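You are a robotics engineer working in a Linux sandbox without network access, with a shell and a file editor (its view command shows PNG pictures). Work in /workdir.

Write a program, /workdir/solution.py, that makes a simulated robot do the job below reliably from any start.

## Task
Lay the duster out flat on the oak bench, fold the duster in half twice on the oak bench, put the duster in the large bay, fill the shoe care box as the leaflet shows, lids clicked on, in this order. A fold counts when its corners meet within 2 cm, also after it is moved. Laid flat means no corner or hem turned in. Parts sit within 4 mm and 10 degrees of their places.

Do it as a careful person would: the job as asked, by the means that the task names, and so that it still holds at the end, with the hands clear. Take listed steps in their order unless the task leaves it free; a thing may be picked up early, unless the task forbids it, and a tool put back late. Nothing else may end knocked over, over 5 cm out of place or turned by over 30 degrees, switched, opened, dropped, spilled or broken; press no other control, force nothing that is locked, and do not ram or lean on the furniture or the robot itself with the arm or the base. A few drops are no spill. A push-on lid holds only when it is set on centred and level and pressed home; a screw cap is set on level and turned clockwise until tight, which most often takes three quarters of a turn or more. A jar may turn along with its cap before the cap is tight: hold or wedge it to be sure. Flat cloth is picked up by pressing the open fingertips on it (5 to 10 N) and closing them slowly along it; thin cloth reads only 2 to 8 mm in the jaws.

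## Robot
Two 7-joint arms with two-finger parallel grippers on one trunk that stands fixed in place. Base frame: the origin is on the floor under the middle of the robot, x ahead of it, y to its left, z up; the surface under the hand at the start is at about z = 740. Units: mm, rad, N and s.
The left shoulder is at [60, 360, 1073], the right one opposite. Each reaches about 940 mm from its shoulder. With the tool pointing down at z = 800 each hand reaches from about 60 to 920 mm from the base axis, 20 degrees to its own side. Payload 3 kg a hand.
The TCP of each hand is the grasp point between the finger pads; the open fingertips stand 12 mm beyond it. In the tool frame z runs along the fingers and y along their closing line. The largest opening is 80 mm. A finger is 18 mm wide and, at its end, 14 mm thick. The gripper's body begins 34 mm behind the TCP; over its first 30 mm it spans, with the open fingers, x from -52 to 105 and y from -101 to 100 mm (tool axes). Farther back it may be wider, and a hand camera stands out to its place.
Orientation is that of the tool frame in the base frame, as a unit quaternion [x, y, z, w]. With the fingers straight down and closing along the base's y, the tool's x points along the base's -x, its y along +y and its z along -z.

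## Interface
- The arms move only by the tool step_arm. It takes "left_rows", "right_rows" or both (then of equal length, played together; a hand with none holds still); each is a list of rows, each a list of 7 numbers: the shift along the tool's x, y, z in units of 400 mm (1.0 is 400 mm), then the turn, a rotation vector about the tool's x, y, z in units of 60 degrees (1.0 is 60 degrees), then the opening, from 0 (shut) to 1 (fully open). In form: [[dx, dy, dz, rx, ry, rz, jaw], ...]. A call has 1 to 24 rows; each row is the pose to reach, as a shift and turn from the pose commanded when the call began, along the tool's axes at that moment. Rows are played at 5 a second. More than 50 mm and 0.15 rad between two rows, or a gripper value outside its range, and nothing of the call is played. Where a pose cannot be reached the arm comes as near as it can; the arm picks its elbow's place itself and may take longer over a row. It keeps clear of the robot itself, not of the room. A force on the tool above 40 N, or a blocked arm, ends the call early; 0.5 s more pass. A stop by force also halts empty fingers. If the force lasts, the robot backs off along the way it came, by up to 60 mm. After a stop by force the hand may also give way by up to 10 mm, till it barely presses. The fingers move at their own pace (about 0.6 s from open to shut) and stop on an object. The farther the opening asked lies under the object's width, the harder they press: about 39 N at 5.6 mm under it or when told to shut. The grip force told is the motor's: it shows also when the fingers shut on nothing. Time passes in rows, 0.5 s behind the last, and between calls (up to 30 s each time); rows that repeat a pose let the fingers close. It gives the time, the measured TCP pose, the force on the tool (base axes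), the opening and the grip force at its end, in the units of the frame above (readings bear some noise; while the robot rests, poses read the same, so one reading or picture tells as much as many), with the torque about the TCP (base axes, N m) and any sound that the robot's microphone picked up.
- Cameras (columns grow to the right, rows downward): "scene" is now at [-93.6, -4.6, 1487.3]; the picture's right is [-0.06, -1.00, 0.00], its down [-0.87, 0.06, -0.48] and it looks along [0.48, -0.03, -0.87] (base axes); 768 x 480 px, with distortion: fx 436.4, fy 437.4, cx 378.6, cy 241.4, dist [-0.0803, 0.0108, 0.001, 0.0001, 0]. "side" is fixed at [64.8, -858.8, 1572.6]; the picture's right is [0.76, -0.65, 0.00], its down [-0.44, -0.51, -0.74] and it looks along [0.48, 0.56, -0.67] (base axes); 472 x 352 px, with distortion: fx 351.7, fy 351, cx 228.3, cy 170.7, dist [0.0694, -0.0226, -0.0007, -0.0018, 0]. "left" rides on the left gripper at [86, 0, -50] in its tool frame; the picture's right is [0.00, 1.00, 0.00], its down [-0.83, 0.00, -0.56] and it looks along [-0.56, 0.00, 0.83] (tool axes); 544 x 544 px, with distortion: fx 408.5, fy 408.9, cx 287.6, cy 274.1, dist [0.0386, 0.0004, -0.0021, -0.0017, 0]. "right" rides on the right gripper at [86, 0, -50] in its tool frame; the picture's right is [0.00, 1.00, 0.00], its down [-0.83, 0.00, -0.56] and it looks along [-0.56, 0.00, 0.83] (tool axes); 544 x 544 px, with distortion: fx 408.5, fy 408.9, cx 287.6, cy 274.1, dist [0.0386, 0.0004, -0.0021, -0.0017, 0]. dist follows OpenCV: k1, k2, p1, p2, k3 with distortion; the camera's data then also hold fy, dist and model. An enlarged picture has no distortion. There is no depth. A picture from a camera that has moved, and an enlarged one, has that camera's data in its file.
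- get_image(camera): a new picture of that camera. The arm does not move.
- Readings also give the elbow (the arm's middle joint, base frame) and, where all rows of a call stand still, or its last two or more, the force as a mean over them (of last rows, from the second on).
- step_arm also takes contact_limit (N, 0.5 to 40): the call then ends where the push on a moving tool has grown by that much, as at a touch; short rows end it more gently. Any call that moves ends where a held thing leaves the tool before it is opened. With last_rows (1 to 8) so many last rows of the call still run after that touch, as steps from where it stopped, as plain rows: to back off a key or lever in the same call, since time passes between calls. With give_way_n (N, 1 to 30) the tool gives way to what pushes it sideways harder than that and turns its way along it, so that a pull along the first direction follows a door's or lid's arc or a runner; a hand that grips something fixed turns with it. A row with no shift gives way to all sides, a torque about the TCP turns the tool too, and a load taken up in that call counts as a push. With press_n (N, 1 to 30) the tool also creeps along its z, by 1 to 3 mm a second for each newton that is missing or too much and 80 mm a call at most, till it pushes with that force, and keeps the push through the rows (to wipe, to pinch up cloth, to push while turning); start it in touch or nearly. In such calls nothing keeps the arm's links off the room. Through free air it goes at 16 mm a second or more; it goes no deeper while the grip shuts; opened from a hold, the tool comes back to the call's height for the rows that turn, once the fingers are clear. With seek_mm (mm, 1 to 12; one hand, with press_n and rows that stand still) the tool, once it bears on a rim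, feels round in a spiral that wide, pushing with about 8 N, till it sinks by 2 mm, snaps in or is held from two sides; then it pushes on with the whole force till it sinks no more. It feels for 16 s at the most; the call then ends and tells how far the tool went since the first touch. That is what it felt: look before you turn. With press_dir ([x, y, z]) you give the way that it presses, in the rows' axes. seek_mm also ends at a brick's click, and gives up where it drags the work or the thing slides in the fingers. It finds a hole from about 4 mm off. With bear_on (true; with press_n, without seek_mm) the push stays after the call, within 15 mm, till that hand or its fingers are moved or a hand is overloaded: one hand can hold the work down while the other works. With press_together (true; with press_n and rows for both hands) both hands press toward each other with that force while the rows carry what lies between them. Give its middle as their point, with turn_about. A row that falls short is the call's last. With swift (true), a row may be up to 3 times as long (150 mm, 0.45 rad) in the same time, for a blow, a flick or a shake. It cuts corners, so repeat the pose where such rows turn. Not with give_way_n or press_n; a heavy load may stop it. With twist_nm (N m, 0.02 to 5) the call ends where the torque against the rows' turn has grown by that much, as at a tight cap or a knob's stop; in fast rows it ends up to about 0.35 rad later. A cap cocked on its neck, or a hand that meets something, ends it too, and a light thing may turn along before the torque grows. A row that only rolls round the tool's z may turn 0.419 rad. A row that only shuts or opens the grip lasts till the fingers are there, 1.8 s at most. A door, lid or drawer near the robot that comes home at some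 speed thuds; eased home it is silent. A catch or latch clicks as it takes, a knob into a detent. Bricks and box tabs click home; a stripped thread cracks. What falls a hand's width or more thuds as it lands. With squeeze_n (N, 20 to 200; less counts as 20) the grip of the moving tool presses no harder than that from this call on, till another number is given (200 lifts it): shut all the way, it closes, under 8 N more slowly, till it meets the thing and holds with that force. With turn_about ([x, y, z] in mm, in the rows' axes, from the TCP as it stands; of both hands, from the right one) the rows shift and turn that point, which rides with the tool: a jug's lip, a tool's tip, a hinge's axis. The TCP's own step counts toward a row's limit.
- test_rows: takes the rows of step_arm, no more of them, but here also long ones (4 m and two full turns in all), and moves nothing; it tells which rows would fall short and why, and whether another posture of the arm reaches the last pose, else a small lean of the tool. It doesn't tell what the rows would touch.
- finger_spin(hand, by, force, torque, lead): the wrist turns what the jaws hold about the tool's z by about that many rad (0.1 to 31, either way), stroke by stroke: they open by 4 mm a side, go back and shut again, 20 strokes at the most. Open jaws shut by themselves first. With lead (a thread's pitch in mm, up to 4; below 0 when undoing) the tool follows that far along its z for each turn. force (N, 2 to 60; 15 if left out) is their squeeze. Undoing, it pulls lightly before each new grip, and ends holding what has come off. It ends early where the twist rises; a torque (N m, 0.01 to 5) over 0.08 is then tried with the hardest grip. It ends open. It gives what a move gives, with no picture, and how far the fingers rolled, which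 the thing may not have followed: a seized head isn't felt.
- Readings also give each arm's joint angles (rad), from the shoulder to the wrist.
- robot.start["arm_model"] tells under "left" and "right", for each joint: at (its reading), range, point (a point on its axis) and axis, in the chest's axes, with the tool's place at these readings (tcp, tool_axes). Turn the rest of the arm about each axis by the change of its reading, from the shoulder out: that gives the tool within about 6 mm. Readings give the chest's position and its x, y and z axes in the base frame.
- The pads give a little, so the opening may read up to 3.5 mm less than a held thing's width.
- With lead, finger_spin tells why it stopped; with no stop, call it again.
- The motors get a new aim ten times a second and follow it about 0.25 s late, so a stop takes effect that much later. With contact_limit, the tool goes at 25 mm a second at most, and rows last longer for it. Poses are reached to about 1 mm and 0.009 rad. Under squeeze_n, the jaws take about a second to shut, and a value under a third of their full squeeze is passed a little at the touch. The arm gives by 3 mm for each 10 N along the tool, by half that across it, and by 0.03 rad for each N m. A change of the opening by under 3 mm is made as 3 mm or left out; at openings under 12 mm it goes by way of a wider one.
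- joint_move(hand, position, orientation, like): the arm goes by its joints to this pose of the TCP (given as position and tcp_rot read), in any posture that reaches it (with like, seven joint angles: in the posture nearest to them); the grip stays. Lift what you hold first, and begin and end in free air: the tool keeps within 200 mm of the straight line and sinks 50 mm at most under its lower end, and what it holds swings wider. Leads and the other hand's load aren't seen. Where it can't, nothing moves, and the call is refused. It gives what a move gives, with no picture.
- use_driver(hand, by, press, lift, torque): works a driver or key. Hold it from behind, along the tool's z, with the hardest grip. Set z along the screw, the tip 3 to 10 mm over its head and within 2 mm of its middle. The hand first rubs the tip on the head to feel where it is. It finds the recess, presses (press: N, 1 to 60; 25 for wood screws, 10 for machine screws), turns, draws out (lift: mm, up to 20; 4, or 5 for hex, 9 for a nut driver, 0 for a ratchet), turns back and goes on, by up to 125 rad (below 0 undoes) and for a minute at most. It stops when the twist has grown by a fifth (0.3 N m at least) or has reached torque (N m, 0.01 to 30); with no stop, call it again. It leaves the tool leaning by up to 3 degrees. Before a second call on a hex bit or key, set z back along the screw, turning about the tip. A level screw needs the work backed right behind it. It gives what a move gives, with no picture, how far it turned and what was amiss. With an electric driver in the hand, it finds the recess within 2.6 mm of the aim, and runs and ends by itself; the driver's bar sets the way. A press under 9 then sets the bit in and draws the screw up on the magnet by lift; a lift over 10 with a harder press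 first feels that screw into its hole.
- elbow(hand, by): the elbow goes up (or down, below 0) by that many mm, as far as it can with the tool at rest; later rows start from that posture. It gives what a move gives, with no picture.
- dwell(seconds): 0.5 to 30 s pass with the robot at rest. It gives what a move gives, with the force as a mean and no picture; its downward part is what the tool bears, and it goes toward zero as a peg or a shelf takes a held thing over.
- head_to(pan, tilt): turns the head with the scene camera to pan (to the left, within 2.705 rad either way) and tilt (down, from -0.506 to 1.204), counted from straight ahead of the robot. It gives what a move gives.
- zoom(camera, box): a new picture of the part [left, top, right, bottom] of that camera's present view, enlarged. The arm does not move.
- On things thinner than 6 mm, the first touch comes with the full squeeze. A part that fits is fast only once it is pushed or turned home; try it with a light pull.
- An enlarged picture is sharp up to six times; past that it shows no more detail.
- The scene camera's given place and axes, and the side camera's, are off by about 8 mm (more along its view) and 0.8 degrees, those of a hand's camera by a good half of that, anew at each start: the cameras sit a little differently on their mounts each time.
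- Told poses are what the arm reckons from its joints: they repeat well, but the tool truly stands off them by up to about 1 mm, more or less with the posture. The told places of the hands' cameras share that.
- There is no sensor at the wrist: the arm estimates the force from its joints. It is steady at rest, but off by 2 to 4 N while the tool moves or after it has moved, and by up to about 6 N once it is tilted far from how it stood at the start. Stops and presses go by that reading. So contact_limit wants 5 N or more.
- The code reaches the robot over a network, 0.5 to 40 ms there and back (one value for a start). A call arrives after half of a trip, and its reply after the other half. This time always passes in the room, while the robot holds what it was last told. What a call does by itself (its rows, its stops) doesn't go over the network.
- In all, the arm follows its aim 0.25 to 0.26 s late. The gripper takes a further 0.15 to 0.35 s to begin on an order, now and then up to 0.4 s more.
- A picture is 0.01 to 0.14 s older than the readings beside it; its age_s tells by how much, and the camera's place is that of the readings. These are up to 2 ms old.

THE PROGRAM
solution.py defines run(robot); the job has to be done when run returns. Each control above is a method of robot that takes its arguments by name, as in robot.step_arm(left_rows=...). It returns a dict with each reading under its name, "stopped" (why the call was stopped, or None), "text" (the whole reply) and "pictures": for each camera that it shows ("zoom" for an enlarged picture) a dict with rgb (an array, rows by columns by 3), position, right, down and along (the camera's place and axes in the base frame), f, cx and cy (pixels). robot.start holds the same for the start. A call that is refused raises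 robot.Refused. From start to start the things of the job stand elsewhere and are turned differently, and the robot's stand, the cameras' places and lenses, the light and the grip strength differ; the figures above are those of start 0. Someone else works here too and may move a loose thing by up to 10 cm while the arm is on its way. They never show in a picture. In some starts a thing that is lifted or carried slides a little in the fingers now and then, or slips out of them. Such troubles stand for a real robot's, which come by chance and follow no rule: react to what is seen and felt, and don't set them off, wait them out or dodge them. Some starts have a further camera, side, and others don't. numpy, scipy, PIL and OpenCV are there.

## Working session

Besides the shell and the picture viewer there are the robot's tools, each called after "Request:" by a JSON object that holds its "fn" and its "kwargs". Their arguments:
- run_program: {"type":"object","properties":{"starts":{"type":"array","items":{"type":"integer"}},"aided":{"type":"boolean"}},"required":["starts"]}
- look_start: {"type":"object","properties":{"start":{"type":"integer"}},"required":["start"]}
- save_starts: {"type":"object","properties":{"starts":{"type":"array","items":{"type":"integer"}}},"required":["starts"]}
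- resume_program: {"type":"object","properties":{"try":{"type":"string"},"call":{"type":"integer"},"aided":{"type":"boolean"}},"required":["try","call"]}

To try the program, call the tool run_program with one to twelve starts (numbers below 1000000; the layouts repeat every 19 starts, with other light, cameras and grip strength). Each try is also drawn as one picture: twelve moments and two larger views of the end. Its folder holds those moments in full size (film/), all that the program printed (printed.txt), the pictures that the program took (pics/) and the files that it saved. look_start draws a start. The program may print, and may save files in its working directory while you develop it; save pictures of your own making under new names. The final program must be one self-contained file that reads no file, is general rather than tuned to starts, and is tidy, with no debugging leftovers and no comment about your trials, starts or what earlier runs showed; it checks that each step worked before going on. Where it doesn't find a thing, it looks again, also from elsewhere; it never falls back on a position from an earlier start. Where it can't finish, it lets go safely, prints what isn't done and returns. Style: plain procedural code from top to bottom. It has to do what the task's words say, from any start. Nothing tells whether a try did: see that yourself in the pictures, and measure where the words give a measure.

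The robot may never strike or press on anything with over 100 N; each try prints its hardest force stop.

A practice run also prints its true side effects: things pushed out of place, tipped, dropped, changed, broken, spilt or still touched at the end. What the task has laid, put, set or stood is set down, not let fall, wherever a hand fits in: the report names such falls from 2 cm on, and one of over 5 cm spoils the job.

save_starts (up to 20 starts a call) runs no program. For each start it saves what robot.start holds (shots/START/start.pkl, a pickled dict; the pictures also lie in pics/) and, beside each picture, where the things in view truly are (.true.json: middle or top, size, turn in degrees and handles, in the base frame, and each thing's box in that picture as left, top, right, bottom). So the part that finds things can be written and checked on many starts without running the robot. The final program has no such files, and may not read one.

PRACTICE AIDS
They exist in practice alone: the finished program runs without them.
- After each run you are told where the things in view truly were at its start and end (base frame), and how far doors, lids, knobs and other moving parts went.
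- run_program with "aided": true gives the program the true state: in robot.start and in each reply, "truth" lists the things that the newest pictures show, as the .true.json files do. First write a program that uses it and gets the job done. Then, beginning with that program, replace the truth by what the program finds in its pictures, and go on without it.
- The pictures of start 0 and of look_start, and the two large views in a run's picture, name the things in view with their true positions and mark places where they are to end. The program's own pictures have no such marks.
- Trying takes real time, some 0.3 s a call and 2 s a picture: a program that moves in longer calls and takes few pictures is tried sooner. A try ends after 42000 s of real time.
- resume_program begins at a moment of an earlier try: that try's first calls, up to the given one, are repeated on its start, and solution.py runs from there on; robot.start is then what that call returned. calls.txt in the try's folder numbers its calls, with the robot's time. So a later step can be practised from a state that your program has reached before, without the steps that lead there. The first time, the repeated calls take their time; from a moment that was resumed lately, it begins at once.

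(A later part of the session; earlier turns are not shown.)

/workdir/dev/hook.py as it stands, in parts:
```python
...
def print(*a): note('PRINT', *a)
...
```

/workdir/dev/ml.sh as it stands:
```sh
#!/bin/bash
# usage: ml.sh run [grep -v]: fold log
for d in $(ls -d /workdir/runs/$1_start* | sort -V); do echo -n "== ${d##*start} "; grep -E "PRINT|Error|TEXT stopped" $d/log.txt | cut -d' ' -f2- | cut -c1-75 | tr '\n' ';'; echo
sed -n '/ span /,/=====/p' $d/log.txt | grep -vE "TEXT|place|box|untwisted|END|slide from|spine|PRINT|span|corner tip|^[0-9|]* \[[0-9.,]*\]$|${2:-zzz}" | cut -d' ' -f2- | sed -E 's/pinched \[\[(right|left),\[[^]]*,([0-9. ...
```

Request:
{"fn": "run_program", "kwargs": {"starts": [399,400,401,402,403,404,405,406,408,410,411,414], "aided": true}}

```text
start 399: the program ran to its end; ended at 191 s after 130 calls; force stops 0; side effects: none; picture: runs/064_start399/film.png
truly, at the start (base frame, mm): duster middle [439.0, -38.0, 758.0], its own corners [[504.0, -127.0, 757.0], [449.0, -74.0, 741.0], [364.0, -21.0, 741.0], [402.0, -136.0, 746.0]], 27% lying open; oak bench top [645.0, -62.0, 740.0], turned -90.0 degrees; large bay top [488.0, -406.0, 748.0], turned -96.0 degrees; shoe care box middle [550.0, -413.0, 758.0], turned -96.0 degrees; polish tin middle [471.0, 247.0, 755.0], turned -94.0 degrees; polish tin middle [482.0, 397.0, 755.0], turned -94.0 degrees; polish tin middle [476.0, 322.0, 755.0], turned -94.0 degrees; polish dauber middle [692.0, 326.0, 790.0], turned -94.0 degrees; polish dauber middle [697.0, 386.0, 790.0], turned -94.0 degrees; shining brush middle [631.0, 270.0, 763.0], turned -94.0 degrees; polish lid middle [561.0, 315.0, 750.0], turned -94.0 degrees; polish lid middle [556.0, 241.0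, 750.0], turned -94.0 degrees; polish lid middle [567.0, 390.0, 750.0], turned -94.0 degrees; shoe care leaflet middle [775.0, -62.0, 873.0], turned -90.0 degrees; polish tray middle [576.0, 314.0, 756.0], turned -94.0 degrees
truly, at the end (base frame, mm): duster middle [489.0, -405.0, 752.0], its own corners [[422.0, -332.0, 751.0], [422.0, -334.0, 749.0], [425.0, -331.0, 753.0], [429.0, -330.0, 753.0]], 26% lying open; oak bench top [645.0, -62.0, 740.0], turned -90.0 degrees; large bay top [488.0, -406.0, 748.0], turned -96.0 degrees; shoe care box middle [550.0, -413.0, 758.0], turned -96.0 degrees; polish tin middle [471.0, 247.0, 755.0], turned -94.0 degrees; polish tin middle [482.0, 397.0, 755.0], turned -94.0 degrees; polish tin middle [476.0, 322.0, 755.0], turned -94.0 degrees; polish dauber middle [692.0, 326.0, 790.0], turned -94.0 degrees; polish dauber middle [697.0, 386.0, 790.0], turned -94.0 degrees; shining brush middle [631.0, 270.0, 763.0], turned -94.0 degrees; polish lid middle [561.0, 315.0, 750.0], turned -94.0 degrees; polish lid middle [556.0, 241.0, 750.0], turned -94.0 degrees; polish lid middle [567.0, 390.0, 750.0], turned -94.0 degrees; polish tray middle [576.0, 314.0, 756.0], turned -94.0 degrees; yellow t-shirt middle [742.0, 549.0, 772.0], its own corners (two of the hem, then the upper outer ends) [[821.0, 553.0, 741.0], [749.0, 545.0, 741.0], [693.0, 647.0, 741.0], [797.0, 472.0, 741.0]], the middle of its top edge [658.0, 571.0, 745.0], 20% lying open

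start 400: the program ran to its end; ended at 207 s after 142 calls; force stops 0; side effects: none; picture: runs/064_start400/film.png
truly, at the start (base frame, mm): duster middle [539.0, -138.0, 758.0], its own corners [[604.0, -227.0, 757.0], [549.0, -174.0, 741.0], [464.0, -121.0, 741.0], [502.0, -236.0, 746.0]], 27% lying open; oak bench top [745.0, -162.0, 740.0], turned -90.0 degrees; large bay top [546.0, -499.0, 748.0], turned -82.0 degrees; shoe care box middle [608.0, -490.0, 758.0], turned -82.0 degrees; polish tin middle [563.0, 116.0, 755.0], turned -91.0 degrees; polish tin middle [564.0, 266.0, 755.0], turned -91.0 degrees; polish tin middle [564.0, 191.0, 755.0], turned -91.0 degrees; polish dauber middle [779.0, 209.0, 790.0], turned -91.0 degrees; polish dauber middle [779.0, 269.0, 790.0], turned -91.0 degrees; shining brush middle [721.0, 149.0, 763.0], turned -91.0 degrees; polish lid middle [649.0, 190.0, 750.0], turned -91.0 degrees; polish lid middle [648.0, 115.0, 750.0], turned -91.0 degrees; polish lid middle [649.0, 265.0, 750.0], turned -91.0 degrees
truly, at the end (base frame, mm): duster middle [550.0, -507.0, 752.0], its own corners [[473.0, -432.0, 749.0], [468.0, -441.0, 749.0], [478.0, -453.0, 758.0], [490.0, -447.0, 755.0]], 28% lying open; oak bench top [745.0, -162.0, 740.0], turned -90.0 degrees; large bay top [546.0, -499.0, 748.0], turned -82.0 degrees; shoe care box middle [608.0, -490.0, 758.0], turned -82.0 degrees; polish tin middle [563.0, 116.0, 755.0], turned -91.0 degrees; polish tin middle [564.0, 266.0, 755.0], turned -91.0 degrees; polish tin middle [564.0, 191.0, 755.0], turned -91.0 degrees; polish dauber middle [779.0, 209.0, 790.0], turned -91.0 degrees; polish dauber middle [779.0, 269.0, 790.0], turned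 -91.0 degrees; shining brush middle [721.0, 149.0, 763.0], turned -91.0 degrees; polish lid middle [649.0, 190.0, 750.0], turned -91.0 degrees; polish lid middle [648.0, 115.0, 750.0], turned -91.0 degrees; polish lid middle [649.0, 265.0, 750.0], turned -91.0 degrees; polish tray middle [664.0, 190.0, 756.0], turned -91.0 degrees

start 401: the program ran to its end; ended at 50 s after 36 calls; force stops 0; side effects: none; picture: runs/064_start401/film.png
truly, at the start (base frame, mm): duster middle [539.0, 62.0, 758.0], its own corners [[604.0, -27.0, 757.0], [549.0, 26.0, 741.0], [464.0, 79.0, 741.0], [502.0, -36.0, 746.0]], 27% lying open; oak bench top [745.0, 38.0, 740.0], turned -90.0 degrees; large bay top [617.0, -260.0, 748.0], turned -98.0 degrees; shoe care box middle [679.0, -268.0, 758.0], turned -98.0 degrees; polish tin middle [560.0, 293.0, 755.0], turned -90.0 degrees; polish tin middle [560.0, 443.0, 755.0], turned -90.0 degrees; polish tin middle [560.0, 368.0, 755.0], turned -90.0 degrees; polish dauber middle [775.0, 388.0, 790.0], turned -90.0 degrees; polish dauber middle [775.0, 448.0, 790.0], turned -90.0 degrees; shining brush middle [718.0, 328.0, 763.0], turned -90.0 degrees; polish lid middle [645.0, 368.0, 750.0], turned -90.0 degrees; polish lid middle [645.0, 293.0, 750.0], turned -90.0 degrees; polish lid middle [645.0, 443.0, 750.0], turned -90.0 degrees; polish tray middle [660.0, 368.0, 756.0], turned -90.0 degrees; shoe care leaflet middle [875.0, 38.0, 873.0], turned -90.0 degrees
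truly, at the end (base frame, mm): duster middle [539.0, 57.0, 755.0], its own corners [[607.0, -36.0, 745.0], [557.0, 18.0, 741.0], [464.0, 79.0, 741.0], [489.0, -41.0, 743.0]], 29% lying open; oak bench top [745.0, 38.0, 740.0], turned -90.0 degrees; large bay top [617.0, -260.0, 748.0], turned -98.0 degrees; shoe care box middle [679.0, -268.0, 758.0], turned -98.0 degrees; polish tin middle [560.0, 293.0, 755.0], turned -90.0 degrees; polish tin middle [560.0, 443.0, 755.0], turned -90.0 degrees; polish tin middle [560.0, 368.0, 755.0], turned -90.0 degrees; polish dauber middle [775.0, 388.0, 790.0], turned -90.0 degrees; polish dauber middle [775.0, 448.0, 790.0], turned -90.0 degrees; shining brush middle [718.0, 328.0, 763.0], turned -90.0 degrees; polish lid middle [645.0, 368.0, 750.0], turned -90.0 degrees; polish lid middle [645.0, 293.0, 750.0], turned -90.0 degrees; polish lid middle [645.0, 443.0, 750.0], turned -90.0 degrees; shoe care leaflet middle [875.0, 38.0, 873.0], turned -90.0 degrees; polish tray middle [660.0, 368.0, 756.0], turned -90.0 degrees

start 402: the program ran to its end; ended at 188 s after 132 calls; force stops 0; side effects: none; picture: runs/064_start402/film.png
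truly, at the start (base frame, mm): duster middle [539.0, -38.0, 758.0], its own corners [[604.0, -127.0, 757.0], [549.0, -74.0, 741.0], [464.0, -21.0, 741.0], [502.0, -136.0, 746.0]], 27% lying open; oak bench top [745.0, -62.0, 740.0], turned -90.0 degrees; large bay top [568.0, -354.0, 748.0], turned -105.0 degrees; shoe care box middle [629.0, -370.0, 758.0], turned -105.0 degrees; polish tin middle [574.0, 218.0, 755.0], turned -91.0 degrees; polish tin middle [576.0, 368.0, 755.0], turned -91.0 degrees; polish tin middle [575.0, 293.0, 755.0], turned -91.0 degrees; polish dauber middle [790.0, 310.0, 790.0], turned -91.0 degrees; polish dauber middle [791.0, 370.0, 790.0], turned -91.0 degrees; shining brush middle [733.0, 251.0, 763.0], turned -91.0 degrees; polish lid middle [660.0, 292.0, 750.0], turned -91.0 degrees; polish lid middle [659.0, 217.0, 750.0], turned -91.0 degrees; polish lid middle [661.0, 367.0, 750.0], turned -91.0 degrees; polish tray middle [675.0, 292.0, 756.0], turned -91.0 degrees
truly, at the end (base frame, mm): duster middle [573.0, -349.0, 752.0], its own corners [[540.0, -257.0, 751.0], [529.0, -268.0, 749.0], [520.0, -270.0, 750.0], [534.0, -256.0, 752.0]], 28% lying open; oak bench top [745.0, -62.0, 740.0], turned -90.0 degrees; large bay top [568.0, -354.0, 748.0], turned -105.0 degrees; shoe care box middle [629.0, -370.0, 758.0], turned -105.0 degrees; polish tin middle [574.0, 218.0, 755.0], turned -91.0 degrees; polish tin middle [576.0, 368.0, 755.0], turned -91.0 degrees; polish tin middle [575.0, 293.0, 755.0], turned -91.0 degrees; polish dauber middle [790.0, 310.0, 790.0], turned -91.0 degrees; polish dauber middle [791.0, 370.0, 790.0], turned -91.0 degrees; shining brush middle [733.0, 251.0, 763.0], turned -91.0 degrees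; polish lid middle [660.0, 292.0, 750.0], turned -91.0 degrees; polish lid middle [659.0, 217.0, 750.0], turned -91.0 degrees; polish lid middle [661.0, 367.0, 750.0], turned -91.0 degrees; polish tray middle [675.0, 292.0, 756.0], turned -91.0 degrees

start 403: the program ran to its end; ended at 76 s after 72 calls; force stops 0; side effects: none; picture: runs/064_start403/film.png
truly, at the start (base frame, mm): duster middle [489.0, 12.0, 758.0], its own corners [[554.0, -77.0, 757.0], [499.0, -24.0, 741.0], [414.0, 29.0, 741.0], [452.0, -86.0, 746.0]], 27% lying open; oak bench top [695.0, -12.0, 740.0], turned -90.0 degrees; large bay top [537.0, -342.0, 748.0], turned -97.0 degrees; shoe care box middle [599.0, -350.0, 758.0], turned -97.0 degrees; polish tin middle [510.0, 244.0, 755.0], turned -90.0 degrees; polish tin middle [510.0, 394.0, 755.0], turned -90.0 degrees; polish tin middle [510.0, 319.0, 755.0], turned -90.0 degrees; polish dauber middle [725.0, 339.0, 790.0], turned -90.0 degrees; polish dauber middle [725.0, 399.0, 790.0], turned -90.0 degrees; shining brush middle [668.0, 279.0, 763.0], turned -90.0 degrees; polish lid middle [595.0, 319.0, 750.0], turned -90.0 degrees; polish lid middle [595.0, 244.0, 750.0], turned -90.0 degrees; polish lid middle [595.0, 394.0, 750.0], turned -90.0 degrees; polish tray middle [610.0, 319.0, 756.0], turned -90.0 degrees; shoe care leaflet middle [825.0, -12.0, 873.0], turned -90.0 degrees
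truly, at the end (base frame, mm): duster middle [489.0, 12.0, 758.0], its own corners [[554.0, -77.0, 757.0], [499.0, -24.0, 741.0], [414.0, 29.0, 741.0], [452.0, -86.0, 746.0]], 27% lying open; oak bench top [695.0, -12.0, 740.0], turned -90.0 degrees; large bay top [537.0, -342.0, 748.0], turned -97.0 degrees; shoe care box middle [599.0, -350.0, 758.0], turned -97.0 degrees; polish tin middle [510.0, 244.0, 755.0], turned -90.0 degrees; polish tin middle [510.0, 394.0, 755.0], turned -90.0 degrees; polish tin middle [510.0, 319.0, 755.0], turned -90.0 degrees; polish dauber middle [725.0, 339.0, 790.0], turned -90.0 degrees; polish dauber middle [725.0, 399.0, 790.0], turned -90.0 degrees; shining brush middle [668.0, 279.0, 763.0], turned -90.0 degrees; polish lid middle [595.0, 319.0, 750.0], turned -90.0 degrees; polish lid middle [595.0, 244.0, 750.0], turned -90.0 degrees; polish lid middle [595.0, 394.0, 750.0], turned -90.0 degrees; polish tray middle [610.0, 319.0, 756.0], turned -90.0 degrees; shoe care leaflet middle [825.0, -12.0, 873.0], turned -90.0 degrees; yellow t-shirt middle [792.0, 599.0, 772.0], its own corners (two of the hem, then the upper outer ends) [[871.0, 603.0, 741.0], [799.0, 595.0, 741.0], [743.0, 698.0, 741.0], [846.0, 522.0, 741.0]], the middle of its top edge [708.0, 622.0, 745.0], 20% lying open

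start 404: the program ran to its end; ended at 194 s after 132 calls; force stops 0; side effects: none; picture: runs/064_start404/film.png
truly, at the start (base frame, mm): duster middle [489.0, 62.0, 758.0], its own corners [[554.0, -27.0, 757.0], [499.0, 26.0, 741.0], [414.0, 79.0, 741.0], [452.0, -36.0, 746.0]], 27% lying open; oak bench top [695.0, 38.0, 740.0], turned -90.0 degrees; large bay top [540.0, -303.0, 748.0], turned -97.0 degrees; shoe care box middle [602.0, -311.0, 758.0], turned -97.0 degrees; polish tin middle [507.0, 316.0, 755.0], turned -95.0 degrees; polish tin middle [520.0, 466.0, 755.0], turned -95.0 degrees; polish tin middle [513.0, 391.0, 755.0], turned -95.0 degrees; polish dauber middle [729.0, 392.0, 790.0], turned -95.0 degrees; polish dauber middle [734.0, 452.0, 790.0], turned -95.0 degrees; shining brush middle [667.0, 338.0, 763.0], turned -95.0 degrees; polish lid middle [598.0, 384.0, 750.0], turned -95.0 degrees; polish lid middle [591.0, 309.0, 750.0], turned -95.0 degrees; polish lid middle [605.0, 458.0, 750.0], turned -95.0 degrees; polish tray middle [613.0, 382.0, 756.0], turned -95.0 degrees; shoe care leaflet middle [825.0, 38.0, 873.0], turned -90.0 degrees
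truly, at the end (base frame, mm): duster middle [548.0, -298.0, 752.0], its own corners [[498.0, -209.0, 750.0], [486.0, -230.0, 749.0], [486.0, -229.0, 752.0], [502.0, -209.0, 752.0]], 27% lying open; oak bench top [695.0, 38.0, 740.0], turned -90.0 degrees; large bay top [540.0, -303.0, 748.0], turned -97.0 degrees; shoe care box middle [602.0, -311.0, 758.0], turned -97.0 degrees; polish tin middle [507.0, 316.0, 755.0], turned -95.0 degrees; polish tin middle [520.0, 466.0, 755.0], turned -95.0 degrees; polish tin middle [513.0, 391.0, 755.0], turned -95.0 degrees; polish dauber middle [729.0, 392.0, 790.0], turned -95.0 degrees; polish dauber middle [734.0, 452.0, 790.0], turned -95.0 degrees; shining brush middle [667.0, 338.0, 763.0], turned -95.0 degrees; polish lid middle [598.0, 384.0, 750.0], turned -95.0 degrees; polish lid middle [591.0, 309.0, 750.0], turned -95.0 degrees; polish lid middle [605.0, 458.0, 750.0], turned -95.0 degrees; polish tray middle [613.0, 382.0, 756.0], turned -95.0 degrees

start 405: the program ran to its end; ended at 186 s after 128 calls; force stops 1, the hardest at 40 N; side effects: none; picture: runs/064_start405/film.png
truly, at the start (base frame, mm): duster middle [439.0, 12.0, 758.0], its own corners [[504.0, -77.0, 757.0], [449.0, -24.0, 741.0], [364.0, 29.0, 741.0], [402.0, -86.0, 746.0]], 27% lying open; oak bench top [645.0, -12.0, 740.0], turned -90.0 degrees; large bay top [481.0, -314.0, 748.0], turned -121.0 degrees; shoe care box middle [535.0, -346.0, 758.0], turned -121.0 degrees; polish tin middle [474.0, 269.0, 755.0], turned -90.0 degrees; polish tin middle [473.0, 419.0, 755.0], turned -90.0 degrees; polish tin middle [473.0, 344.0, 755.0], turned -90.0 degrees; polish dauber middle [688.0, 366.0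, 790.0], turned -90.0 degrees; polish dauber middle [688.0, 426.0, 790.0], turned -90.0 degrees; shining brush middle [632.0, 305.0, 763.0], turned -90.0 degrees; polish lid middle [558.0, 344.0, 750.0], turned -90.0 degrees; polish lid middle [559.0, 269.0, 750.0], turned -90.0 degrees; polish lid middle [558.0, 419.0, 750.0], turned -90.0 degrees; polish tray middle [573.0, 345.0, 756.0], turned -90.0 degrees; shoe care leaflet middle [775.0, -12.0, 873.0], turned -90.0 degrees
truly, at the end (base frame, mm): duster middle [482.0, -311.0, 752.0], its own corners [[464.0, -211.0, 750.0], [458.0, -219.0, 749.0], [459.0, -219.0, 752.0], [473.0, -215.0, 752.0]], 27% lying open; oak bench top [645.0, -12.0, 740.0], turned -90.0 degrees; large bay top [481.0, -314.0, 748.0], turned -121.0 degrees; shoe care box middle [535.0, -346.0, 758.0], turned -121.0 degrees; polish tin middle [474.0, 269.0, 755.0], turned -90.0 degrees; polish tin middle [473.0, 419.0, 755.0], turned -90.0 degrees; polish tin middle [473.0, 344.0, 755.0], turned -90.0 degrees; polish dauber middle [688.0, 366.0, 790.0], turned -90.0 degrees; polish dauber middle [688.0, 426.0, 790.0], turned -90.0 degrees; shining brush middle [632.0, 305.0, 763.0], turned -90.0 degrees; polish lid middle [558.0, 344.0, 750.0], turned -90.0 degrees; polish lid middle [559.0, 269.0, 750.0], turned -90.0 degrees; polish lid middle [558.0, 419.0, 750.0], turned -90.0 degrees; polish tray middle [573.0, 345.0, 756.0], turned -90.0 degrees; yellow t-shirt middle [742.0, 599.0, 772.0], its own corners (two of the hem, then the upper outer ends) [[821.0, 603.0, 741.0], [749.0, 595.0, 741.0], [693.0, 698.0, 741.0], [796.0, 522.0, 741.0]], the middle of its top edge [658.0, 622.0, 745.0], 20% lying open

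start 406: the program ran to its end; ended at 191 s after 130 calls; force stops 0; side effects: none; picture: runs/064_start406/film.png
truly, at the start (base frame, mm): duster middle [439.0, -38.0, 758.0], its own corners [[504.0, -127.0, 757.0], [449.0, -74.0, 741.0], [364.0, -21.0, 741.0], [402.0, -136.0, 746.0]], 27% lying open; oak bench top [645.0, -62.0, 740.0], turned -90.0 degrees; large bay top [466.0, -317.0, 748.0], turned -117.0 degrees; shoe care box middle [522.0, -346.0, 758.0], turned -117.0 degrees; polish tin middle [493.0, 231.0, 755.0], turned -91.0 degrees; polish tin middle [494.0, 381.0, 755.0], turned -91.0 degrees; polish tin middle [493.0, 306.0, 755.0], turned -91.0 degrees; polish dauber middle [709.0, 323.0, 790.0], turned -91.0 degrees; polish dauber middle [709.0, 383.0, 790.0], turned -91.0 degrees; shining brush middle [651.0, 264.0, 763.0], turned -91.0 degrees; polish lid middle [578.0, 305.0, 750.0], turned -91.0 degrees; polish lid middle [578.0, 230.0, 750.0], turned -91.0 degrees; polish lid middle [579.0, 380.0, 750.0], turned -91.0 degrees; polish tray middle [593.0, 305.0, 756.0], turned -91.0 degrees; shoe care leaflet middle [781.0, -58.0, 873.0], turned -90.0 degrees; yellow t-shirt middle [742.0, 549.0, 772.0], its own corners (two of the hem, then the upper outer ends) [[821.0, 553.0, 741.0], [749.0, 545.0, 741.0], [693.0, 647.0, 741.0], [797.0, 472.0, 741.0]], the middle of its top edge [658.0, 571.0, 745.0], 20% lying open
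truly, at the end (base frame, mm): duster middle [466.0, -316.0, 752.0], its own corners [[440.0, -224.0, 753.0], [436.0, -225.0, 749.0], [428.0, -225.0, 751.0], [428.0, -226.0, 749.0]], 27% lying open; oak bench top [645.0, -62.0, 740.0], turned -90.0 degrees; large bay top [466.0, -317.0, 748.0], turned -117.0 degrees; shoe care box middle [522.0, -346.0, 758.0], turned -117.0 degrees; polish tin middle [493.0, 231.0, 755.0], turned -91.0 degrees; polish tin middle [494.0, 381.0, 755.0], turned -91.0 degrees; polish tin middle [493.0, 306.0, 755.0], turned -91.0 degrees; polish dauber middle [709.0, 323.0, 790.0], turned -91.0 degrees; polish dauber middle [709.0, 383.0, 790.0], turned -91.0 degrees; shining brush middle [651.0, 264.0, 763.0], turned -91.0 degrees; polish lid middle [578.0, 305.0, 750.0], turned -91.0 degrees; polish lid middle [578.0, 230.0, 750.0], turned -91.0 degrees; polish lid middle [579.0, 380.0, 750.0], turned -91.0 degrees; polish tray middle [593.0, 305.0, 756.0], turned -91.0 degrees; yellow t-shirt middle [742.0, 549.0, 772.0], its own corners (two of the hem, then the upper outer ends) [[821.0, 553.0, 741.0], [749.0, 545.0, 741.0], [693.0, 647.0, 741.0], [797.0, 472.0, 741.0]], the middle of its top edge [658.0, 571.0, 745.0], 20% lying open

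start 408: the program ran to its end; ended at 205 s after 134 calls; force stops 0; side effects: none; picture: runs/064_start408/film.png
truly, at the start (base frame, mm): duster middle [489.0, 62.0, 758.0], its own corners [[554.0, -27.0, 757.0], [499.0, 26.0, 741.0], [414.0, 79.0, 741.0], [452.0, -36.0, 746.0]], 27% lying open; oak bench top [695.0, 38.0, 740.0], turned -90.0 degrees; large bay top [555.0, -264.0, 748.0], turned -121.0 degrees; shoe care box middle [609.0, -296.0, 758.0], turned -121.0 degrees; polish tin middle [538.0, 334.0, 755.0], turned -93.0 degrees; polish tin middle [546.0, 484.0, 755.0], turned -93.0 degrees; polish tin middle [542.0, 409.0, 755.0], turned -93.0 degrees; polish dauber middle [758.0, 418.0, 790.0], turned -93.0 degrees; polish dauber middle [761.0, 478.0, 790.0], turned -93.0 degrees; shining brush middle [698.0, 361.0, 763.0], turned -93.0 degrees; polish lid middle [627.0, 405.0, 750.0], turned -93.0 degrees; polish lid middle [623.0, 330.0, 750.0], turned -93.0 degrees; polish lid middle [631.0, 480.0, 750.0], turned -93.0 degrees; yellow t-shirt middle [792.0, 649.0, 772.0], its own corners (two of the hem, then the upper outer ends) [[871.0, 653.0, 741.0], [799.0, 645.0, 741.0], [743.0, 747.0, 741.0], [847.0, 572.0, 741.0]], the middle of its top edge [708.0, 671.0, 745.0], 20% lying open; shoe care leaflet middle [835.0, 43.0, 873.0], turned -90.0 degrees
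truly, at the end (base frame, mm): duster middle [557.0, -262.0, 752.0], its own corners [[544.0, -161.0, 750.0], [532.0, -170.0, 749.0], [530.0, -169.0, 756.0], [547.0, -164.0, 752.0]], 27% lying open; oak bench top [695.0, 38.0, 740.0], turned -90.0 degrees; large bay top [555.0, -264.0, 748.0], turned -121.0 degrees; shoe care box middle [609.0, -296.0, 758.0], turned -121.0 degrees; polish tin middle [538.0, 334.0, 755.0], turned -93.0 degrees; polish tin middle [546.0, 484.0, 755.0], turned -93.0 degrees; polish tin middle [542.0, 409.0, 755.0], turned -93.0 degrees; polish dauber middle [758.0, 418.0, 790.0], turned -93.0 degrees; polish dauber middle [761.0, 478.0, 790.0], turned -93.0 degrees; shining brush middle [698.0, 361.0, 763.0], turned -93.0 degrees; polish lid middle [627.0, 405.0, 750.0], turned -93.0 degrees; polish lid middle [623.0, 330.0, 750.0], turned -93.0 degrees; polish lid middle [631.0, 480.0, 750.0], turned -93.0 degrees; polish tray middle [642.0, 404.0, 756.0], turned -93.0 degrees

start 410: the program ran to its end; ended at 192 s after 134 calls; force stops 0; side effects: none; picture: runs/064_start410/film.png
truly, at the start (base frame, mm): duster middle [439.0, -88.0, 758.0], its own corners [[504.0, -177.0, 757.0], [449.0, -124.0, 741.0], [364.0, -71.0, 741.0], [402.0, -186.0, 746.0]], 27% lying open; oak bench top [645.0, -112.0, 740.0], turned -90.0 degrees; large bay top [478.0, -354.0, 748.0], turned -117.0 degrees; shoe care box middle [534.0, -382.0, 758.0], turned -117.0 degrees; polish tin middle [478.0, 170.0, 755.0], turned -87.0 degrees; polish tin middle [470.0, 319.0, 755.0], turned -87.0 degrees; polish tin middle [474.0, 244.0, 755.0], turned -87.0 degrees; polish dauber middle [688.0, 275.0, 790.0], turned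 -87.0 degrees; polish dauber middle [685.0, 335.0, 790.0], turned -87.0 degrees; shining brush middle [634.0, 213.0, 763.0], turned -87.0 degrees; polish lid middle [559.0, 249.0, 750.0], turned -87.0 degrees; polish lid middle [563.0, 174.0, 750.0], turned -87.0 degrees; polish lid middle [555.0, 324.0, 750.0], turned -87.0 degrees; polish tray middle [574.0, 250.0, 756.0], turned -87.0 degrees; shoe care leaflet middle [775.0, -112.0, 873.0], turned -90.0 degrees
truly, at the end (base frame, mm): duster middle [481.0, -355.0, 752.0], its own corners [[452.0, -261.0, 751.0], [451.0, -263.0, 749.0], [452.0, -261.0, 754.0], [454.0, -261.0, 753.0]], 27% lying open; oak bench top [645.0, -112.0, 740.0], turned -90.0 degrees; large bay top [478.0, -354.0, 748.0], turned -117.0 degrees; shoe care box middle [534.0, -382.0, 758.0], turned -117.0 degrees; polish tin middle [478.0, 170.0, 755.0], turned -87.0 degrees; polish tin middle [470.0, 319.0, 755.0], turned -87.0 degrees; polish tin middle [474.0, 244.0, 755.0], turned -87.0 degrees; polish dauber middle [688.0, 275.0, 790.0], turned -87.0 degrees; polish dauber middle [685.0, 335.0, 790.0], turned -87.0 degrees; shining brush middle [634.0, 213.0, 763.0], turned -87.0 degrees; polish lid middle [559.0, 249.0, 750.0], turned -87.0 degrees; polish lid middle [563.0, 174.0, 750.0], turned -87.0 degrees; polish lid middle [555.0, 324.0, 750.0], turned -87.0 degrees; polish tray middle [574.0, 250.0, 756.0], turned -87.0 degrees; yellow t-shirt middle [742.0, 499.0, 772.0], its own corners (two of the hem, then the upper outer ends) [[821.0, 503.0, 741.0], [749.0, 495.0, 741.0], [693.0, 597.0, 741.0], [797.0, 422.0, 741.0]], the middle of its top edge [658.0, 521.0, 745.0], 20% lying open

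start 411: the program ran to its end; ended at 202 s after 141 calls; force stops 2, the hardest at 40 N; side effects: none; picture: runs/064_start411/film.png
truly, at the start (base frame, mm): duster middle [439.0, -138.0, 758.0], its own corners [[504.0, -227.0, 757.0], [449.0, -174.0, 741.0], [364.0, -121.0, 741.0], [402.0, -236.0, 746.0]], 27% lying open; oak bench top [645.0, -162.0, 740.0], turned -90.0 degrees; large bay top [458.0, -450.0, 748.0], turned -115.0 degrees; shoe care box middle [515.0, -475.0, 758.0], turned -115.0 degrees; polish tin middle [458.0, 122.0, 755.0], turned -94.0 degrees; polish tin middle [469.0, 272.0, 755.0], turned -94.0 degrees; polish tin middle [464.0, 197.0, 755.0], turned -94.0 degrees; polish dauber middle [680.0, 201.0, 790.0], turned -94.0 degrees; polish dauber middle [684.0, 261.0, 790.0], turned -94.0 degrees; shining brush middle [618.0, 145.0, 763.0], turned -94.0 degrees; polish lid middle [549.0, 190.0, 750.0], turned -94.0 degrees; polish lid middle [543.0, 116.0, 750.0], turned -94.0 degrees; polish lid middle [554.0, 265.0, 750.0], turned -94.0 degrees; polish tray middle [563.0, 189.0, 756.0], turned -94.0 degrees; shoe care leaflet middle [788.0, -174.0, 873.0], turned -92.0 degrees
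truly, at the end (base frame, mm): duster middle [461.0, -459.0, 752.0], its own corners [[438.0, -363.0, 751.0], [435.0, -368.0, 749.0], [414.0, -370.0, 754.0], [446.0, -362.0, 755.0]], 27% lying open; oak bench top [645.0, -162.0, 740.0], turned -90.0 degrees; large bay top [458.0, -450.0, 748.0], turned -115.0 degrees; shoe care box middle [515.0, -475.0, 758.0], turned -115.0 degrees; polish tin middle [458.0, 122.0, 755.0], turned -94.0 degrees; polish tin middle [469.0, 272.0, 755.0], turned -94.0 degrees; polish tin middle [464.0, 197.0, 755.0], turned -94.0 degrees; polish dauber middle [680.0, 201.0, 790.0], turned -94.0 degrees; polish dauber middle [684.0, 261.0, 790.0], turned -94.0 degrees; shining brush middle [618.0, 145.0, 763.0], turned -94.0 degrees; polish lid middle [549.0, 190.0, 750.0], turned -94.0 degrees; polish lid middle [543.0, 116.0, 750.0], turned -94.0 degrees; polish lid middle [554.0, 265.0, 750.0], turned -94.0 degrees; yellow t-shirt middle [742.0, 449.0, 772.0], its own corners (two of the hem, then the upper outer ends) [[821.0, 453.0, 741.0], [749.0, 445.0, 741.0], [693.0, 548.0, 741.0], [797.0, 372.0, 741.0]], the middle of its top edge [658.0, 472.0, 745.0], 20% lying open; polish tray middle [563.0, 189.0, 756.0], turned -94.0 degrees

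start 414: the program ran to its end; ended at 204 s after 127 calls; force stops 0; side effects: none; picture: runs/064_start414/film.png
truly, at the start (base frame, mm): duster middle [589.0, 12.0, 758.0], its own corners [[654.0, -77.0, 757.0], [599.0, -23.0, 741.0], [514.0, 29.0, 741.0], [552.0, -86.0, 746.0]], 27% lying open; oak bench top [795.0, -12.0, 740.0], turned -90.0 degrees; large bay top [605.0, -251.0, 748.0], turned -112.0 degrees; shoe care box middle [664.0, -274.0, 758.0], turned -112.0 degrees; polish tin middle [608.0, 295.0, 755.0], turned -98.0 degrees; polish tin middle [629.0, 443.0, 755.0], turned -98.0 degrees; polish tin middle [619.0, 369.0, 755.0], turned -98.0 degrees; polish dauber middle [835.0, 359.0, 790.0], turned -98.0 degrees; polish dauber middle [843.0, 418.0, 790.0], turned -98.0 degrees; shining brush middle [770.0, 307.0, 763.0], turned -98.0 degrees; polish lid middle [703.0, 357.0, 750.0], turned -98.0 degrees; polish lid middle [692.0, 283.0, 750.0], turned -98.0 degrees; polish lid middle [713.0, 431.0, 750.0], turned -98.0 degrees; polish tray middle [718.0, 355.0, 756.0], turned -98.0 degrees
truly, at the end (base frame, mm): duster middle [606.0, -249.0, 752.0], its own corners [[569.0, -160.0, 753.0], [567.0, -162.0, 749.0], [565.0, -159.0, 755.0], [565.0, -161.0, 752.0]], 26% lying open; oak bench top [795.0, -12.0, 740.0], turned -90.0 degrees; large bay top [605.0, -251.0, 748.0], turned -112.0 degrees; shoe care box middle [664.0, -274.0, 758.0], turned -112.0 degrees; polish tin middle [608.0, 295.0, 755.0], turned -98.0 degrees; polish tin middle [629.0, 443.0, 755.0], turned -98.0 degrees; polish tin middle [619.0, 369.0, 755.0], turned -98.0 degrees; polish dauber middle [835.0, 359.0, 790.0], turned -98.0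 degrees; polish dauber middle [843.0, 418.0, 790.0], turned -98.0 degrees; shining brush middle [770.0, 307.0, 763.0], turned -98.0 degrees; polish lid middle [703.0, 357.0, 750.0], turned -98.0 degrees; polish lid middle [692.0, 283.0, 750.0], turned -98.0 degrees; polish lid middle [713.0, 431.0, 750.0], turned -98.0 degrees; polish tray middle [718.0, 355.0, 756.0], turned -98.0 degrees
```

```bash
cd /workdir; grep -h clock runs/063_start380/log.txt runs/064_start399/log.txt; grep -h "END real" runs/063_start380/log.txt; for r in 063 064; do dev/ml.sh $r "hang|closed|OPEN|corner|guess|landed|pressing" | sed -E 's/FOLD1 L\[[^]]*\] R\[[^]]*\]; (FOLD1)/\1/; s/ \([0-9,]*\],[0-9]*,[-0-9]*\]//' | tr '\n' ' ' | sed 's/== /\n/g; s/   */ /g' | cut -c1-330; done
```

```text
0|0 clock 62343.0
0|0 clock 64421.2
134|189 END real 1547.1

380 P 2.3 1.9; FOLD1 L[4,8,12] R[0,-4,1]; M 7 0 e -0.45; P 4.0 4.3; S11/11[[-10,1,-2],[-2,-1,2],[0,5,2]] S11/11[[-10,1,-2],[-2,-2,2],[0,4,2]] P z760.0 o1.9; bay S16/16[[-9,0,-2],[-11,-4,4],[2,6,2]]; 
381 PRINT Stopped the tray is not in sight; 
382 P 2.4 1.8; FOLD1 L[-1,6,12] R[-2,2,1]; M 7 6 e 2.1; P 4.2 4.6; S20/20[[-18,-8,-2],[-9,-8,0],[-8,-9,-2]] S19/19[[-17,-8,-2],[-10,-9,1],[-8,-9,-2]] P z763.3 o3.1; bay S10/10[[-9,-3,-2],[-7,-6,1],[-7,-6,-2]] 
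383 P 2.3 2.0; FOLD1 L[6,6,13] R[0,-3,1]; M 11 6 e 2.4; miss left [-1.2,1.9,-6.1] 0.01; P 4.0 6.3; S12/12[[-3,-4,-2],[2,1,1],[5,5,1]] S12/12[[-3,-4,-2],[1,2,1],[4,5,1]] P z760.0 o3.3; bay S6/5[[1,-2,-2],[2,0,2],[3,2,1]]; 
384 P 2.4 1.6; FOLD1 L[1,9,12] R[-2,0,2]; M 7 0 e 0.70; P 4.0 4.8; S12/10[[-3,2,-1],[7,1,5],[6,3,1]] S12/10[[-5,2,-1],[5,2,5],[5,3,1]] P z760.0 o3.2; bay S7/4[[-1,3,-1],[2,2,5],[2,3,2]]; 
385 P 2.4 1.8; FOLD1 L[5,4,11] R[3,-10,0]; M 11 0 e 1.4; P 3.7 4.8; S34/34[[1,-1,-2],[12,-4,-1],[28,19,-2]] S35/35[[1,0,-2],[12,-4,-1],[29,19,-2]] P z759.9 o1.9; bay S43/43[[2,0,-4],[0,-8,-4],[29,24,-4]] 
386 P 2.3 1.7; FOLD1 L[3,7,12] R[-2,-4,3]; M 7 6 e -1.3; P 4.1 4.9; S13/12[[-5,0,-1],[4,2,5],[5,7,2]] S13/13[[-5,0,-1],[3,3,5],[5,8,2]] P z763.0 o2.9; bay S6/6[[0,1,-1],[2,1,5],[2,6,2]]; 
387 TEXT stopped in row 4 (left hand): the force on the tool passed its limit; P 2.4 1.9; FOLD1 L[-7,1,13] R[-9,-1,0]; M 11 6 e 1.0; P 4.4 3.9; S22/22[[-18,-6,0],[-4,-2,1],[2,4,1]] S22/22[[-18,-5,0],[-4,-3,1],[2,4,1]] P z759.8 o1.9; bay S21/21[[-15,-5,0],[-16,-8,1],[2,4,4]] 
389 P 2.3 2.0; FOLD1 L[-8,-1,15] R[-9,-1,0]; M 7 0 e 3.7; P 4.0 6.9; S24/24[[-16,-7,0],[4,3,1],[4,7,0]] S25/25[[-16,-8,0],[4,3,1],[4,7,1]] P z760.4 o2.0; bay S21/21[[-13,-6,0],[-14,-6,2],[2,6,3]] 
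391 TEXT stopped in row 2 (left hand): the held thing left the tool; the comm; P 2.5 2.0; FOLD1 L[3,7,12] R[0,-3,0]; M 11 0 e 1.4; P 4.0 5.0; S12/12[[-7,-3,-1],[1,1,1],[3,4,1]] S12/12[[-7,-3,-1],[0,1,2],[2,5,1]] P z761.6 o3.2; bay S6/4[[0,-1,-2],[-2,1,2],[1,3,2]]; 
392 TEXT stopped in row 4 (right hand): the force on the tool passed its limi; P 2.5 2.0; FOLD1 L[1,6,12] R[-1,1,2]; M 7 6 e 2.1; P 4.0 3.8; S20/19[[-15,-6,-1],[-6,-2,2],[1,5,2]] S20/20[[-15,-6,-1],[-7,-1,2],[1,5,2]] P z763.3 o3.5; bay S9/8[[-6,-1,-3],[-4,-1,1],[1,3,2]]; 
395 TEXT stopped in row 2 (right hand): the held thing left the tool; the com; P 2.3 2.1; FOLD1 L[4,5,12] R[5,-15,0]; M 11 6 e 0.81; P 3.2 4.6; S21/21[[2,1,-1],[11,-2,1],[16,14,1]] S21/21[[0,1,-1],[11,-2,1],[15,14,1]] P z758.9 o2.1; bay S26/26[[1,2,-1],[-2,-3,-1],[15,16,2]] 

399 P 2.2 2.0; FOLD1 L[5,8,13] R[-1,-5,0]; M 11 0 e 2.4; P 5.0 4.8; S13/13[[-5,-1,-1],[1,3,3],[4,8,2]] S13/13[[-5,0,-1],[0,4,3],[4,9,2]] P z763.5 o2.8; bay S9/8[[-2,0,-2],[1,3,2],[3,7,2]]; 
400 P 2.3 2.0; FOLD1 L[1,3,9] R[-2,-5,3]; FOLD1 L[0,3,10] R[-1,-4,4]; M 7 0 e 9.5; P 4.7 4.7; S25/25[[-11,-7,0],[-3,0,8],[3,14,3]] S25/25[[-11,-7,0],[-3,0,8],[3,14,3]] P z759.9 o3.1; bay S24/23[[-8,-6,0],[-21,2,9],[-17,15,6]] 
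401 TEXT stopped in row 3 (left hand): the held thing left the tool; the comm;PRINT Stopped the duster slipped or caught; 
402 P 2.5 1.9; FOLD1 L[-4,1,13] R[-6,-1,1]; M 7 6 e 3.1; P 5.2 4.6; S18/18[[-16,-7,0],[-5,-13,0],[-1,-6,0]] S18/18[[-16,-8,0],[-5,-13,0],[-2,-7,1]] P z759.2 o2.1; bay S24/24[[-14,-8,-2],[-18,-16,-1],[-1,-6,1]] 
403 PRINT Stopped the right camera does not show enough to be calibrated; 
404 P 2.2 1.9; FOLD1 L[-6,3,13] R[-9,-1,0]; M 7 0 e 2.4; P 4.7 3.7; S30/30[[-25,-8,0],[-3,-3,1],[3,5,1]] S31/31[[-26,-7,0],[-4,-2,1],[2,6,1]] P z760.5 o1.9; bay S27/26[[-22,-9,-1],[-21,-9,2],[0,4,2]] 
405 TEXT stopped in row 4 (left hand): the force on the tool passed its limit; P 2.4 1.9; FOLD1 L[2,6,12] R[-1,-4,0]; M 11 6 e 0.60; P 3.6 4.2; S16/15[[-9,-1,-2],[-2,4,2],[0,11,2]] S16/16[[-9,-2,-2],[-2,4,3],[0,11,1]] P z759.8 o2.0; bay S16/16[[-10,-1,-1],[-9,0,2],[1,10,2]] 
406 P 2.4 1.8; FOLD1 L[-4,6,12] R[0,-3,1]; M 7 6 e 0.93; P 3.8 8.8; S17/17[[-16,-6,-1],[-10,-11,1],[-11,-10,-1]] S17/17[[-16,-7,-1],[-10,-11,1],[-11,-10,-1]] P z762.0 o2.8; bay S13/12[[-3,-3,-4],[-6,-10,-2],[-7,-10,-4]] 
408 P 2.5 1.9; FOLD1 L[1,7,13] R[-4,-4,0]; M 11 0 e 1.7; P 3.6 4.6; S17/17[[-15,-6,0],[-5,-5,4],[-2,4,2]] S17/17[[-15,-7,-1],[-5,-6,3],[-2,4,1]] P z759.8 o1.9; bay S18/18[[-14,-5,-1],[-14,-8,6],[-1,4,2]] 
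410 P 2.2 1.9; FOLD1 L[1,7,12] R[-2,-2,1]; M 7 0 e 0.47; P 4.1 4.8; S9/9[[-5,0,-2],[1,1,1],[3,3,1]] S10/9[[-5,0,-2],[1,2,1],[3,4,1]] P z762.9 o3.0; bay S5/4[[-2,0,-2],[0,0,3],[1,2,2]]; 
411 TEXT stopped in row 5 (right hand): the force on the tool passed its limi; TEXT stopped in row 1 (left hand): the arm was blocked (arm near the othe; P 2.4 1.9; FOLD1 L[3,7,12] R[2,-5,0]; M 11 6 e 0.77; P 3.1 3.7; S21/21[[-6,0,-1],[-4,-5,2],[8,11,3]] S20/20[[-6,-2,-1],[-4,-6,3],[8,11,3]] P z759.1 o0.00; P z760.4 o3.6; bay S3
414 P 1.9 1.9; FOLD1 L[0,12,17] R[-3,0,1]; M 7 6 e 2.3; P 4.1 4.8; S13/13[[-11,-6,-4],[-2,-6,0],[-4,-5,-2]] S12/11[[-10,-6,-4],[-2,-6,1],[-4,-4,-2]] P z762.2 o3.0; bay S7/4[[-3,-1,-4],[-1,-4,2],[-2,-3,-1]] 
```

```bash
cd /workdir; cat > tmp/f1.py <<'EOF'
import re, glob, sys, json
for r in sys.argv[1:]:
  for d in sorted(glob.glob('/workdir/runs/%s_start*' % r)):
    t = open(d + '/log.txt').read()
    c = re.findall(r'corner (left|right) (\[[^]]*\]) true-est \[c(\d)(\[[^]]*\])', t)
    f = re.findall(r'FOLD1 L(\[[^]]*\]) R(\[[^]]*\])(\[[^]]*\]) (.*)', t)
    o = re.findall(r'OPEN [\d.]+ (\[\[.*?\]\]) \[\[.*\],(\d+),(-?\d+)\]', t)
    g = re.findall(r'guess \w+ (\S+)', t)
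    s = re.findall(r'SPREAD (\d+)', t)
    if not f: continue
    print(d[-3:], 'yaw', o[-1][2], ' '.join('c%s%s' % (k, e) for h, p, k, e in c), 'g', [x if x == 'None' else [round(v) for v in json.loads(x)[:2]] for x in g], 'L', f[0][0], 'R', f[0][1], 'S', s[:1])
EOF
python3 tmp/f1.py 063 064 | tr -d "'" | sed 's/, /,/g'; grep -E "PRINT|TEXT|survey|calib" runs/063_start381/log.txt runs/064_start403/log.txt runs/064_start401/log.txt runs/064_start411/log.txt | cut -c1-260
```

```text
380 yaw 0 c1[1,-3,-1] c2[2,-2,6] c0[0,-3,-1] c3[-2,0,-1] g [[-6,2],[4,-4]] L [-7,4,12] R [4,1,1] S [11]
382 yaw 0 c1[0,-2,-1] c2[1,-1,5] c0[0,-4,-1] c3[2,5,-1] g [[-4,-4],[-2,-6]] L [-7,0,12] R [-1,-2,1] S [20]
383 yaw 3 c1[4,-3,-1] c2[0,-3,6] c0[3,-3,-1] c3[-1,0,-1] g [[-2,3],[0,-2]] L [-6,6,13] R [3,0,0] S [12]
384 yaw 0 c1[1,-1,-1] c2[2,-3,6] c0[-1,-2,-1] c3[0,0,-1] g [[-9,5],[3,-2]] L [-8,2,12] R [0,-1,2] S [12]
385 yaw 0 c1[5,-3,-1] c2[0,-3,5] c0[3,-5,-1] c3[0,0,-1] g [[-3,4],[1,-2]] L [-4,6,11] R [11,5,0] S [34]
386 yaw 1 c1[1,-2,-1] c2[3,-3,6] c0[-3,-1,-1] c3[0,-2,-1] g [[-7,0],[2,-8]] L [-7,3,12] R [6,-2,1] S [13]
387 yaw 1 c1[2,-3,-1] c2[2,-1,5] c0[-1,-3,-1] c3[0,3,0] g [[-2,-1],[5,-3]] L [-2,-6,13] R [1,-8,0] S [22]
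389 yaw 0 c1[2,0,-1] c2[2,-3,6] c0[-1,-2,0] c3[-1,0,-1] g [[1,2],[5,-3]] L [0,-7,15] R [0,-9,0] S [24]
391 yaw -1 c1[4,-4,-1] c2[-1,-3,5] c0[1,-3,-1] c3[-2,-2,-1] g [[2,-1],[-7,-8]] L [-7,4,12] R [3,0,0] S [12]
392 yaw 1 c1[4,-1,-1] c2[1,-3,5] c0[3,-3,-1] c3[9,2,-1] g [[-3,-4],[6,-6]] L [-6,1,12] R [-1,-1,2] S [20]
395 yaw 0 c1[3,0,-1] c2[2,-3,5] c0[3,1,-1] c3[0,-1,-1] g [[-1,2],[3,-6]] L [-4,4,12] R [14,5,0] S [21]
399 yaw 1 c1[5,-2,-1] c2[1,-3,5] c0[2,-4,-1] c3[-1,-2,-1] g [[-1,2],[8,-5]] L [-8,6,13] R [5,-1,0] S [13]
400 yaw 0 c1[4,-3,-1] c2[-1,-2,6] c0[-6,-9,15] c3[-3,-2,-1] g [[-3,2],[-4,-3]] L [-4,1,9] R [5,-2,3] S [25]
402 yaw 1 c1[0,-2,-1] c2[3,0,6] c0[-2,-3,-1] c3[3,2,-1] g [[-4,2],[7,-1]] L [-2,-4,13] R [1,-6,1] S [18]
404 yaw 1 c1[3,-2,-1] c2[1,-2,6] c0[2,-3,0] c3[-1,-2,-1] g [[0,3],[4,-3]] L [-3,-6,13] R [1,-8,0] S [30]
405 yaw 1 c1[3,-1,-1] c2[1,-2,5] c0[1,-2,-1] c3[-1,2,-1] g [[-4,2],[-1,-2]] L [-6,3,12] R [4,-1,0] S [16]
406 yaw 0 c1[4,-1,-1] c2[1,-3,5] c0[3,-2,-1] c3[-2,-1,-1] g [[-4,0],[0,-5]] L [-6,-4,12] R [3,1,0] S [17]
408 yaw -1 c1[0,-3,-1] c2[2,-2,5] c0[0,-4,-1] c3[-2,2,-1] g [[-7,2],[5,-4]] L [-6,1,13] R [3,-4,0] S [17]
410 yaw 1 c1[3,-2,-1] c2[2,-5,6] c0[3,0,-1] c3[1,1,-1] g [[-2,0],[0,-7]] L [-7,2,12] R [3,-3,0] S [9]
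411 yaw 1 c1[5,-1,-1] c2[1,-4,5] c0[4,-3,-1] c3[-1,-1,-1] g [[-3,3],[3,-5]] L [-7,3,12] R [6,2,0] S [21]
414 yaw 2 c1[5,1,-1] c2[0,-3,6] c0[3,-2,-1] c3[0,0,-1] g [[-6,-2],[0,-8]] L [-12,1,16] R [1,-3,2] S [13]
runs/063_start381/log.txt:3|3 survey the tray is not in sight
runs/063_start381/log.txt:6|5 survey the tray is not in sight
runs/063_start381/log.txt:9|7 survey the tray is not in sight
runs/063_start381/log.txt:9|7 PRINT Stopped the tray is not in sight
runs/064_start403/log.txt:23|19 survey the right camera does not show enough to be calibrated
runs/064_start403/log.txt:47|47 survey the right camera does not show enough to be calibrated
runs/064_start403/log.txt:72|76 survey the right camera does not show enough to be calibrated
runs/064_start403/log.txt:72|76 PRINT Stopped the right camera does not show enough to be calibrated
runs/064_start401/log.txt:36|50   TEXT stopped in row 3 (left hand): the held thing left the tool; the commanded pose is now the measured one
runs/064_start401/log.txt:36|50 PRINT Stopped the duster slipped or caught
runs/064_start411/log.txt:90|135   TEXT stopped in row 5 (right hand): the force on the tool passed its limit at 40 N (the readings are from after the stop); the commanded pose is now the measured one
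runs/064_start411/log.txt:91|136   TEXT the right forearm leant on something, up to 6 N / stopped in row 2 (right hand): the force on the tool passed its limit at 40 N (the readings are from after the stop); the commanded pose is now the measured one
runs/064_start411/log.txt:93|137   TEXT the right forearm leant on something, up to 7 N
runs/064_start411/log.txt:94|139   TEXT the right forearm leant on something, up to 10 N
runs/064_start411/log.txt:96|140   TEXT stopped in row 1 (left hand): the arm was blocked (arm near the other arm); the commanded pose is now the measured one
```

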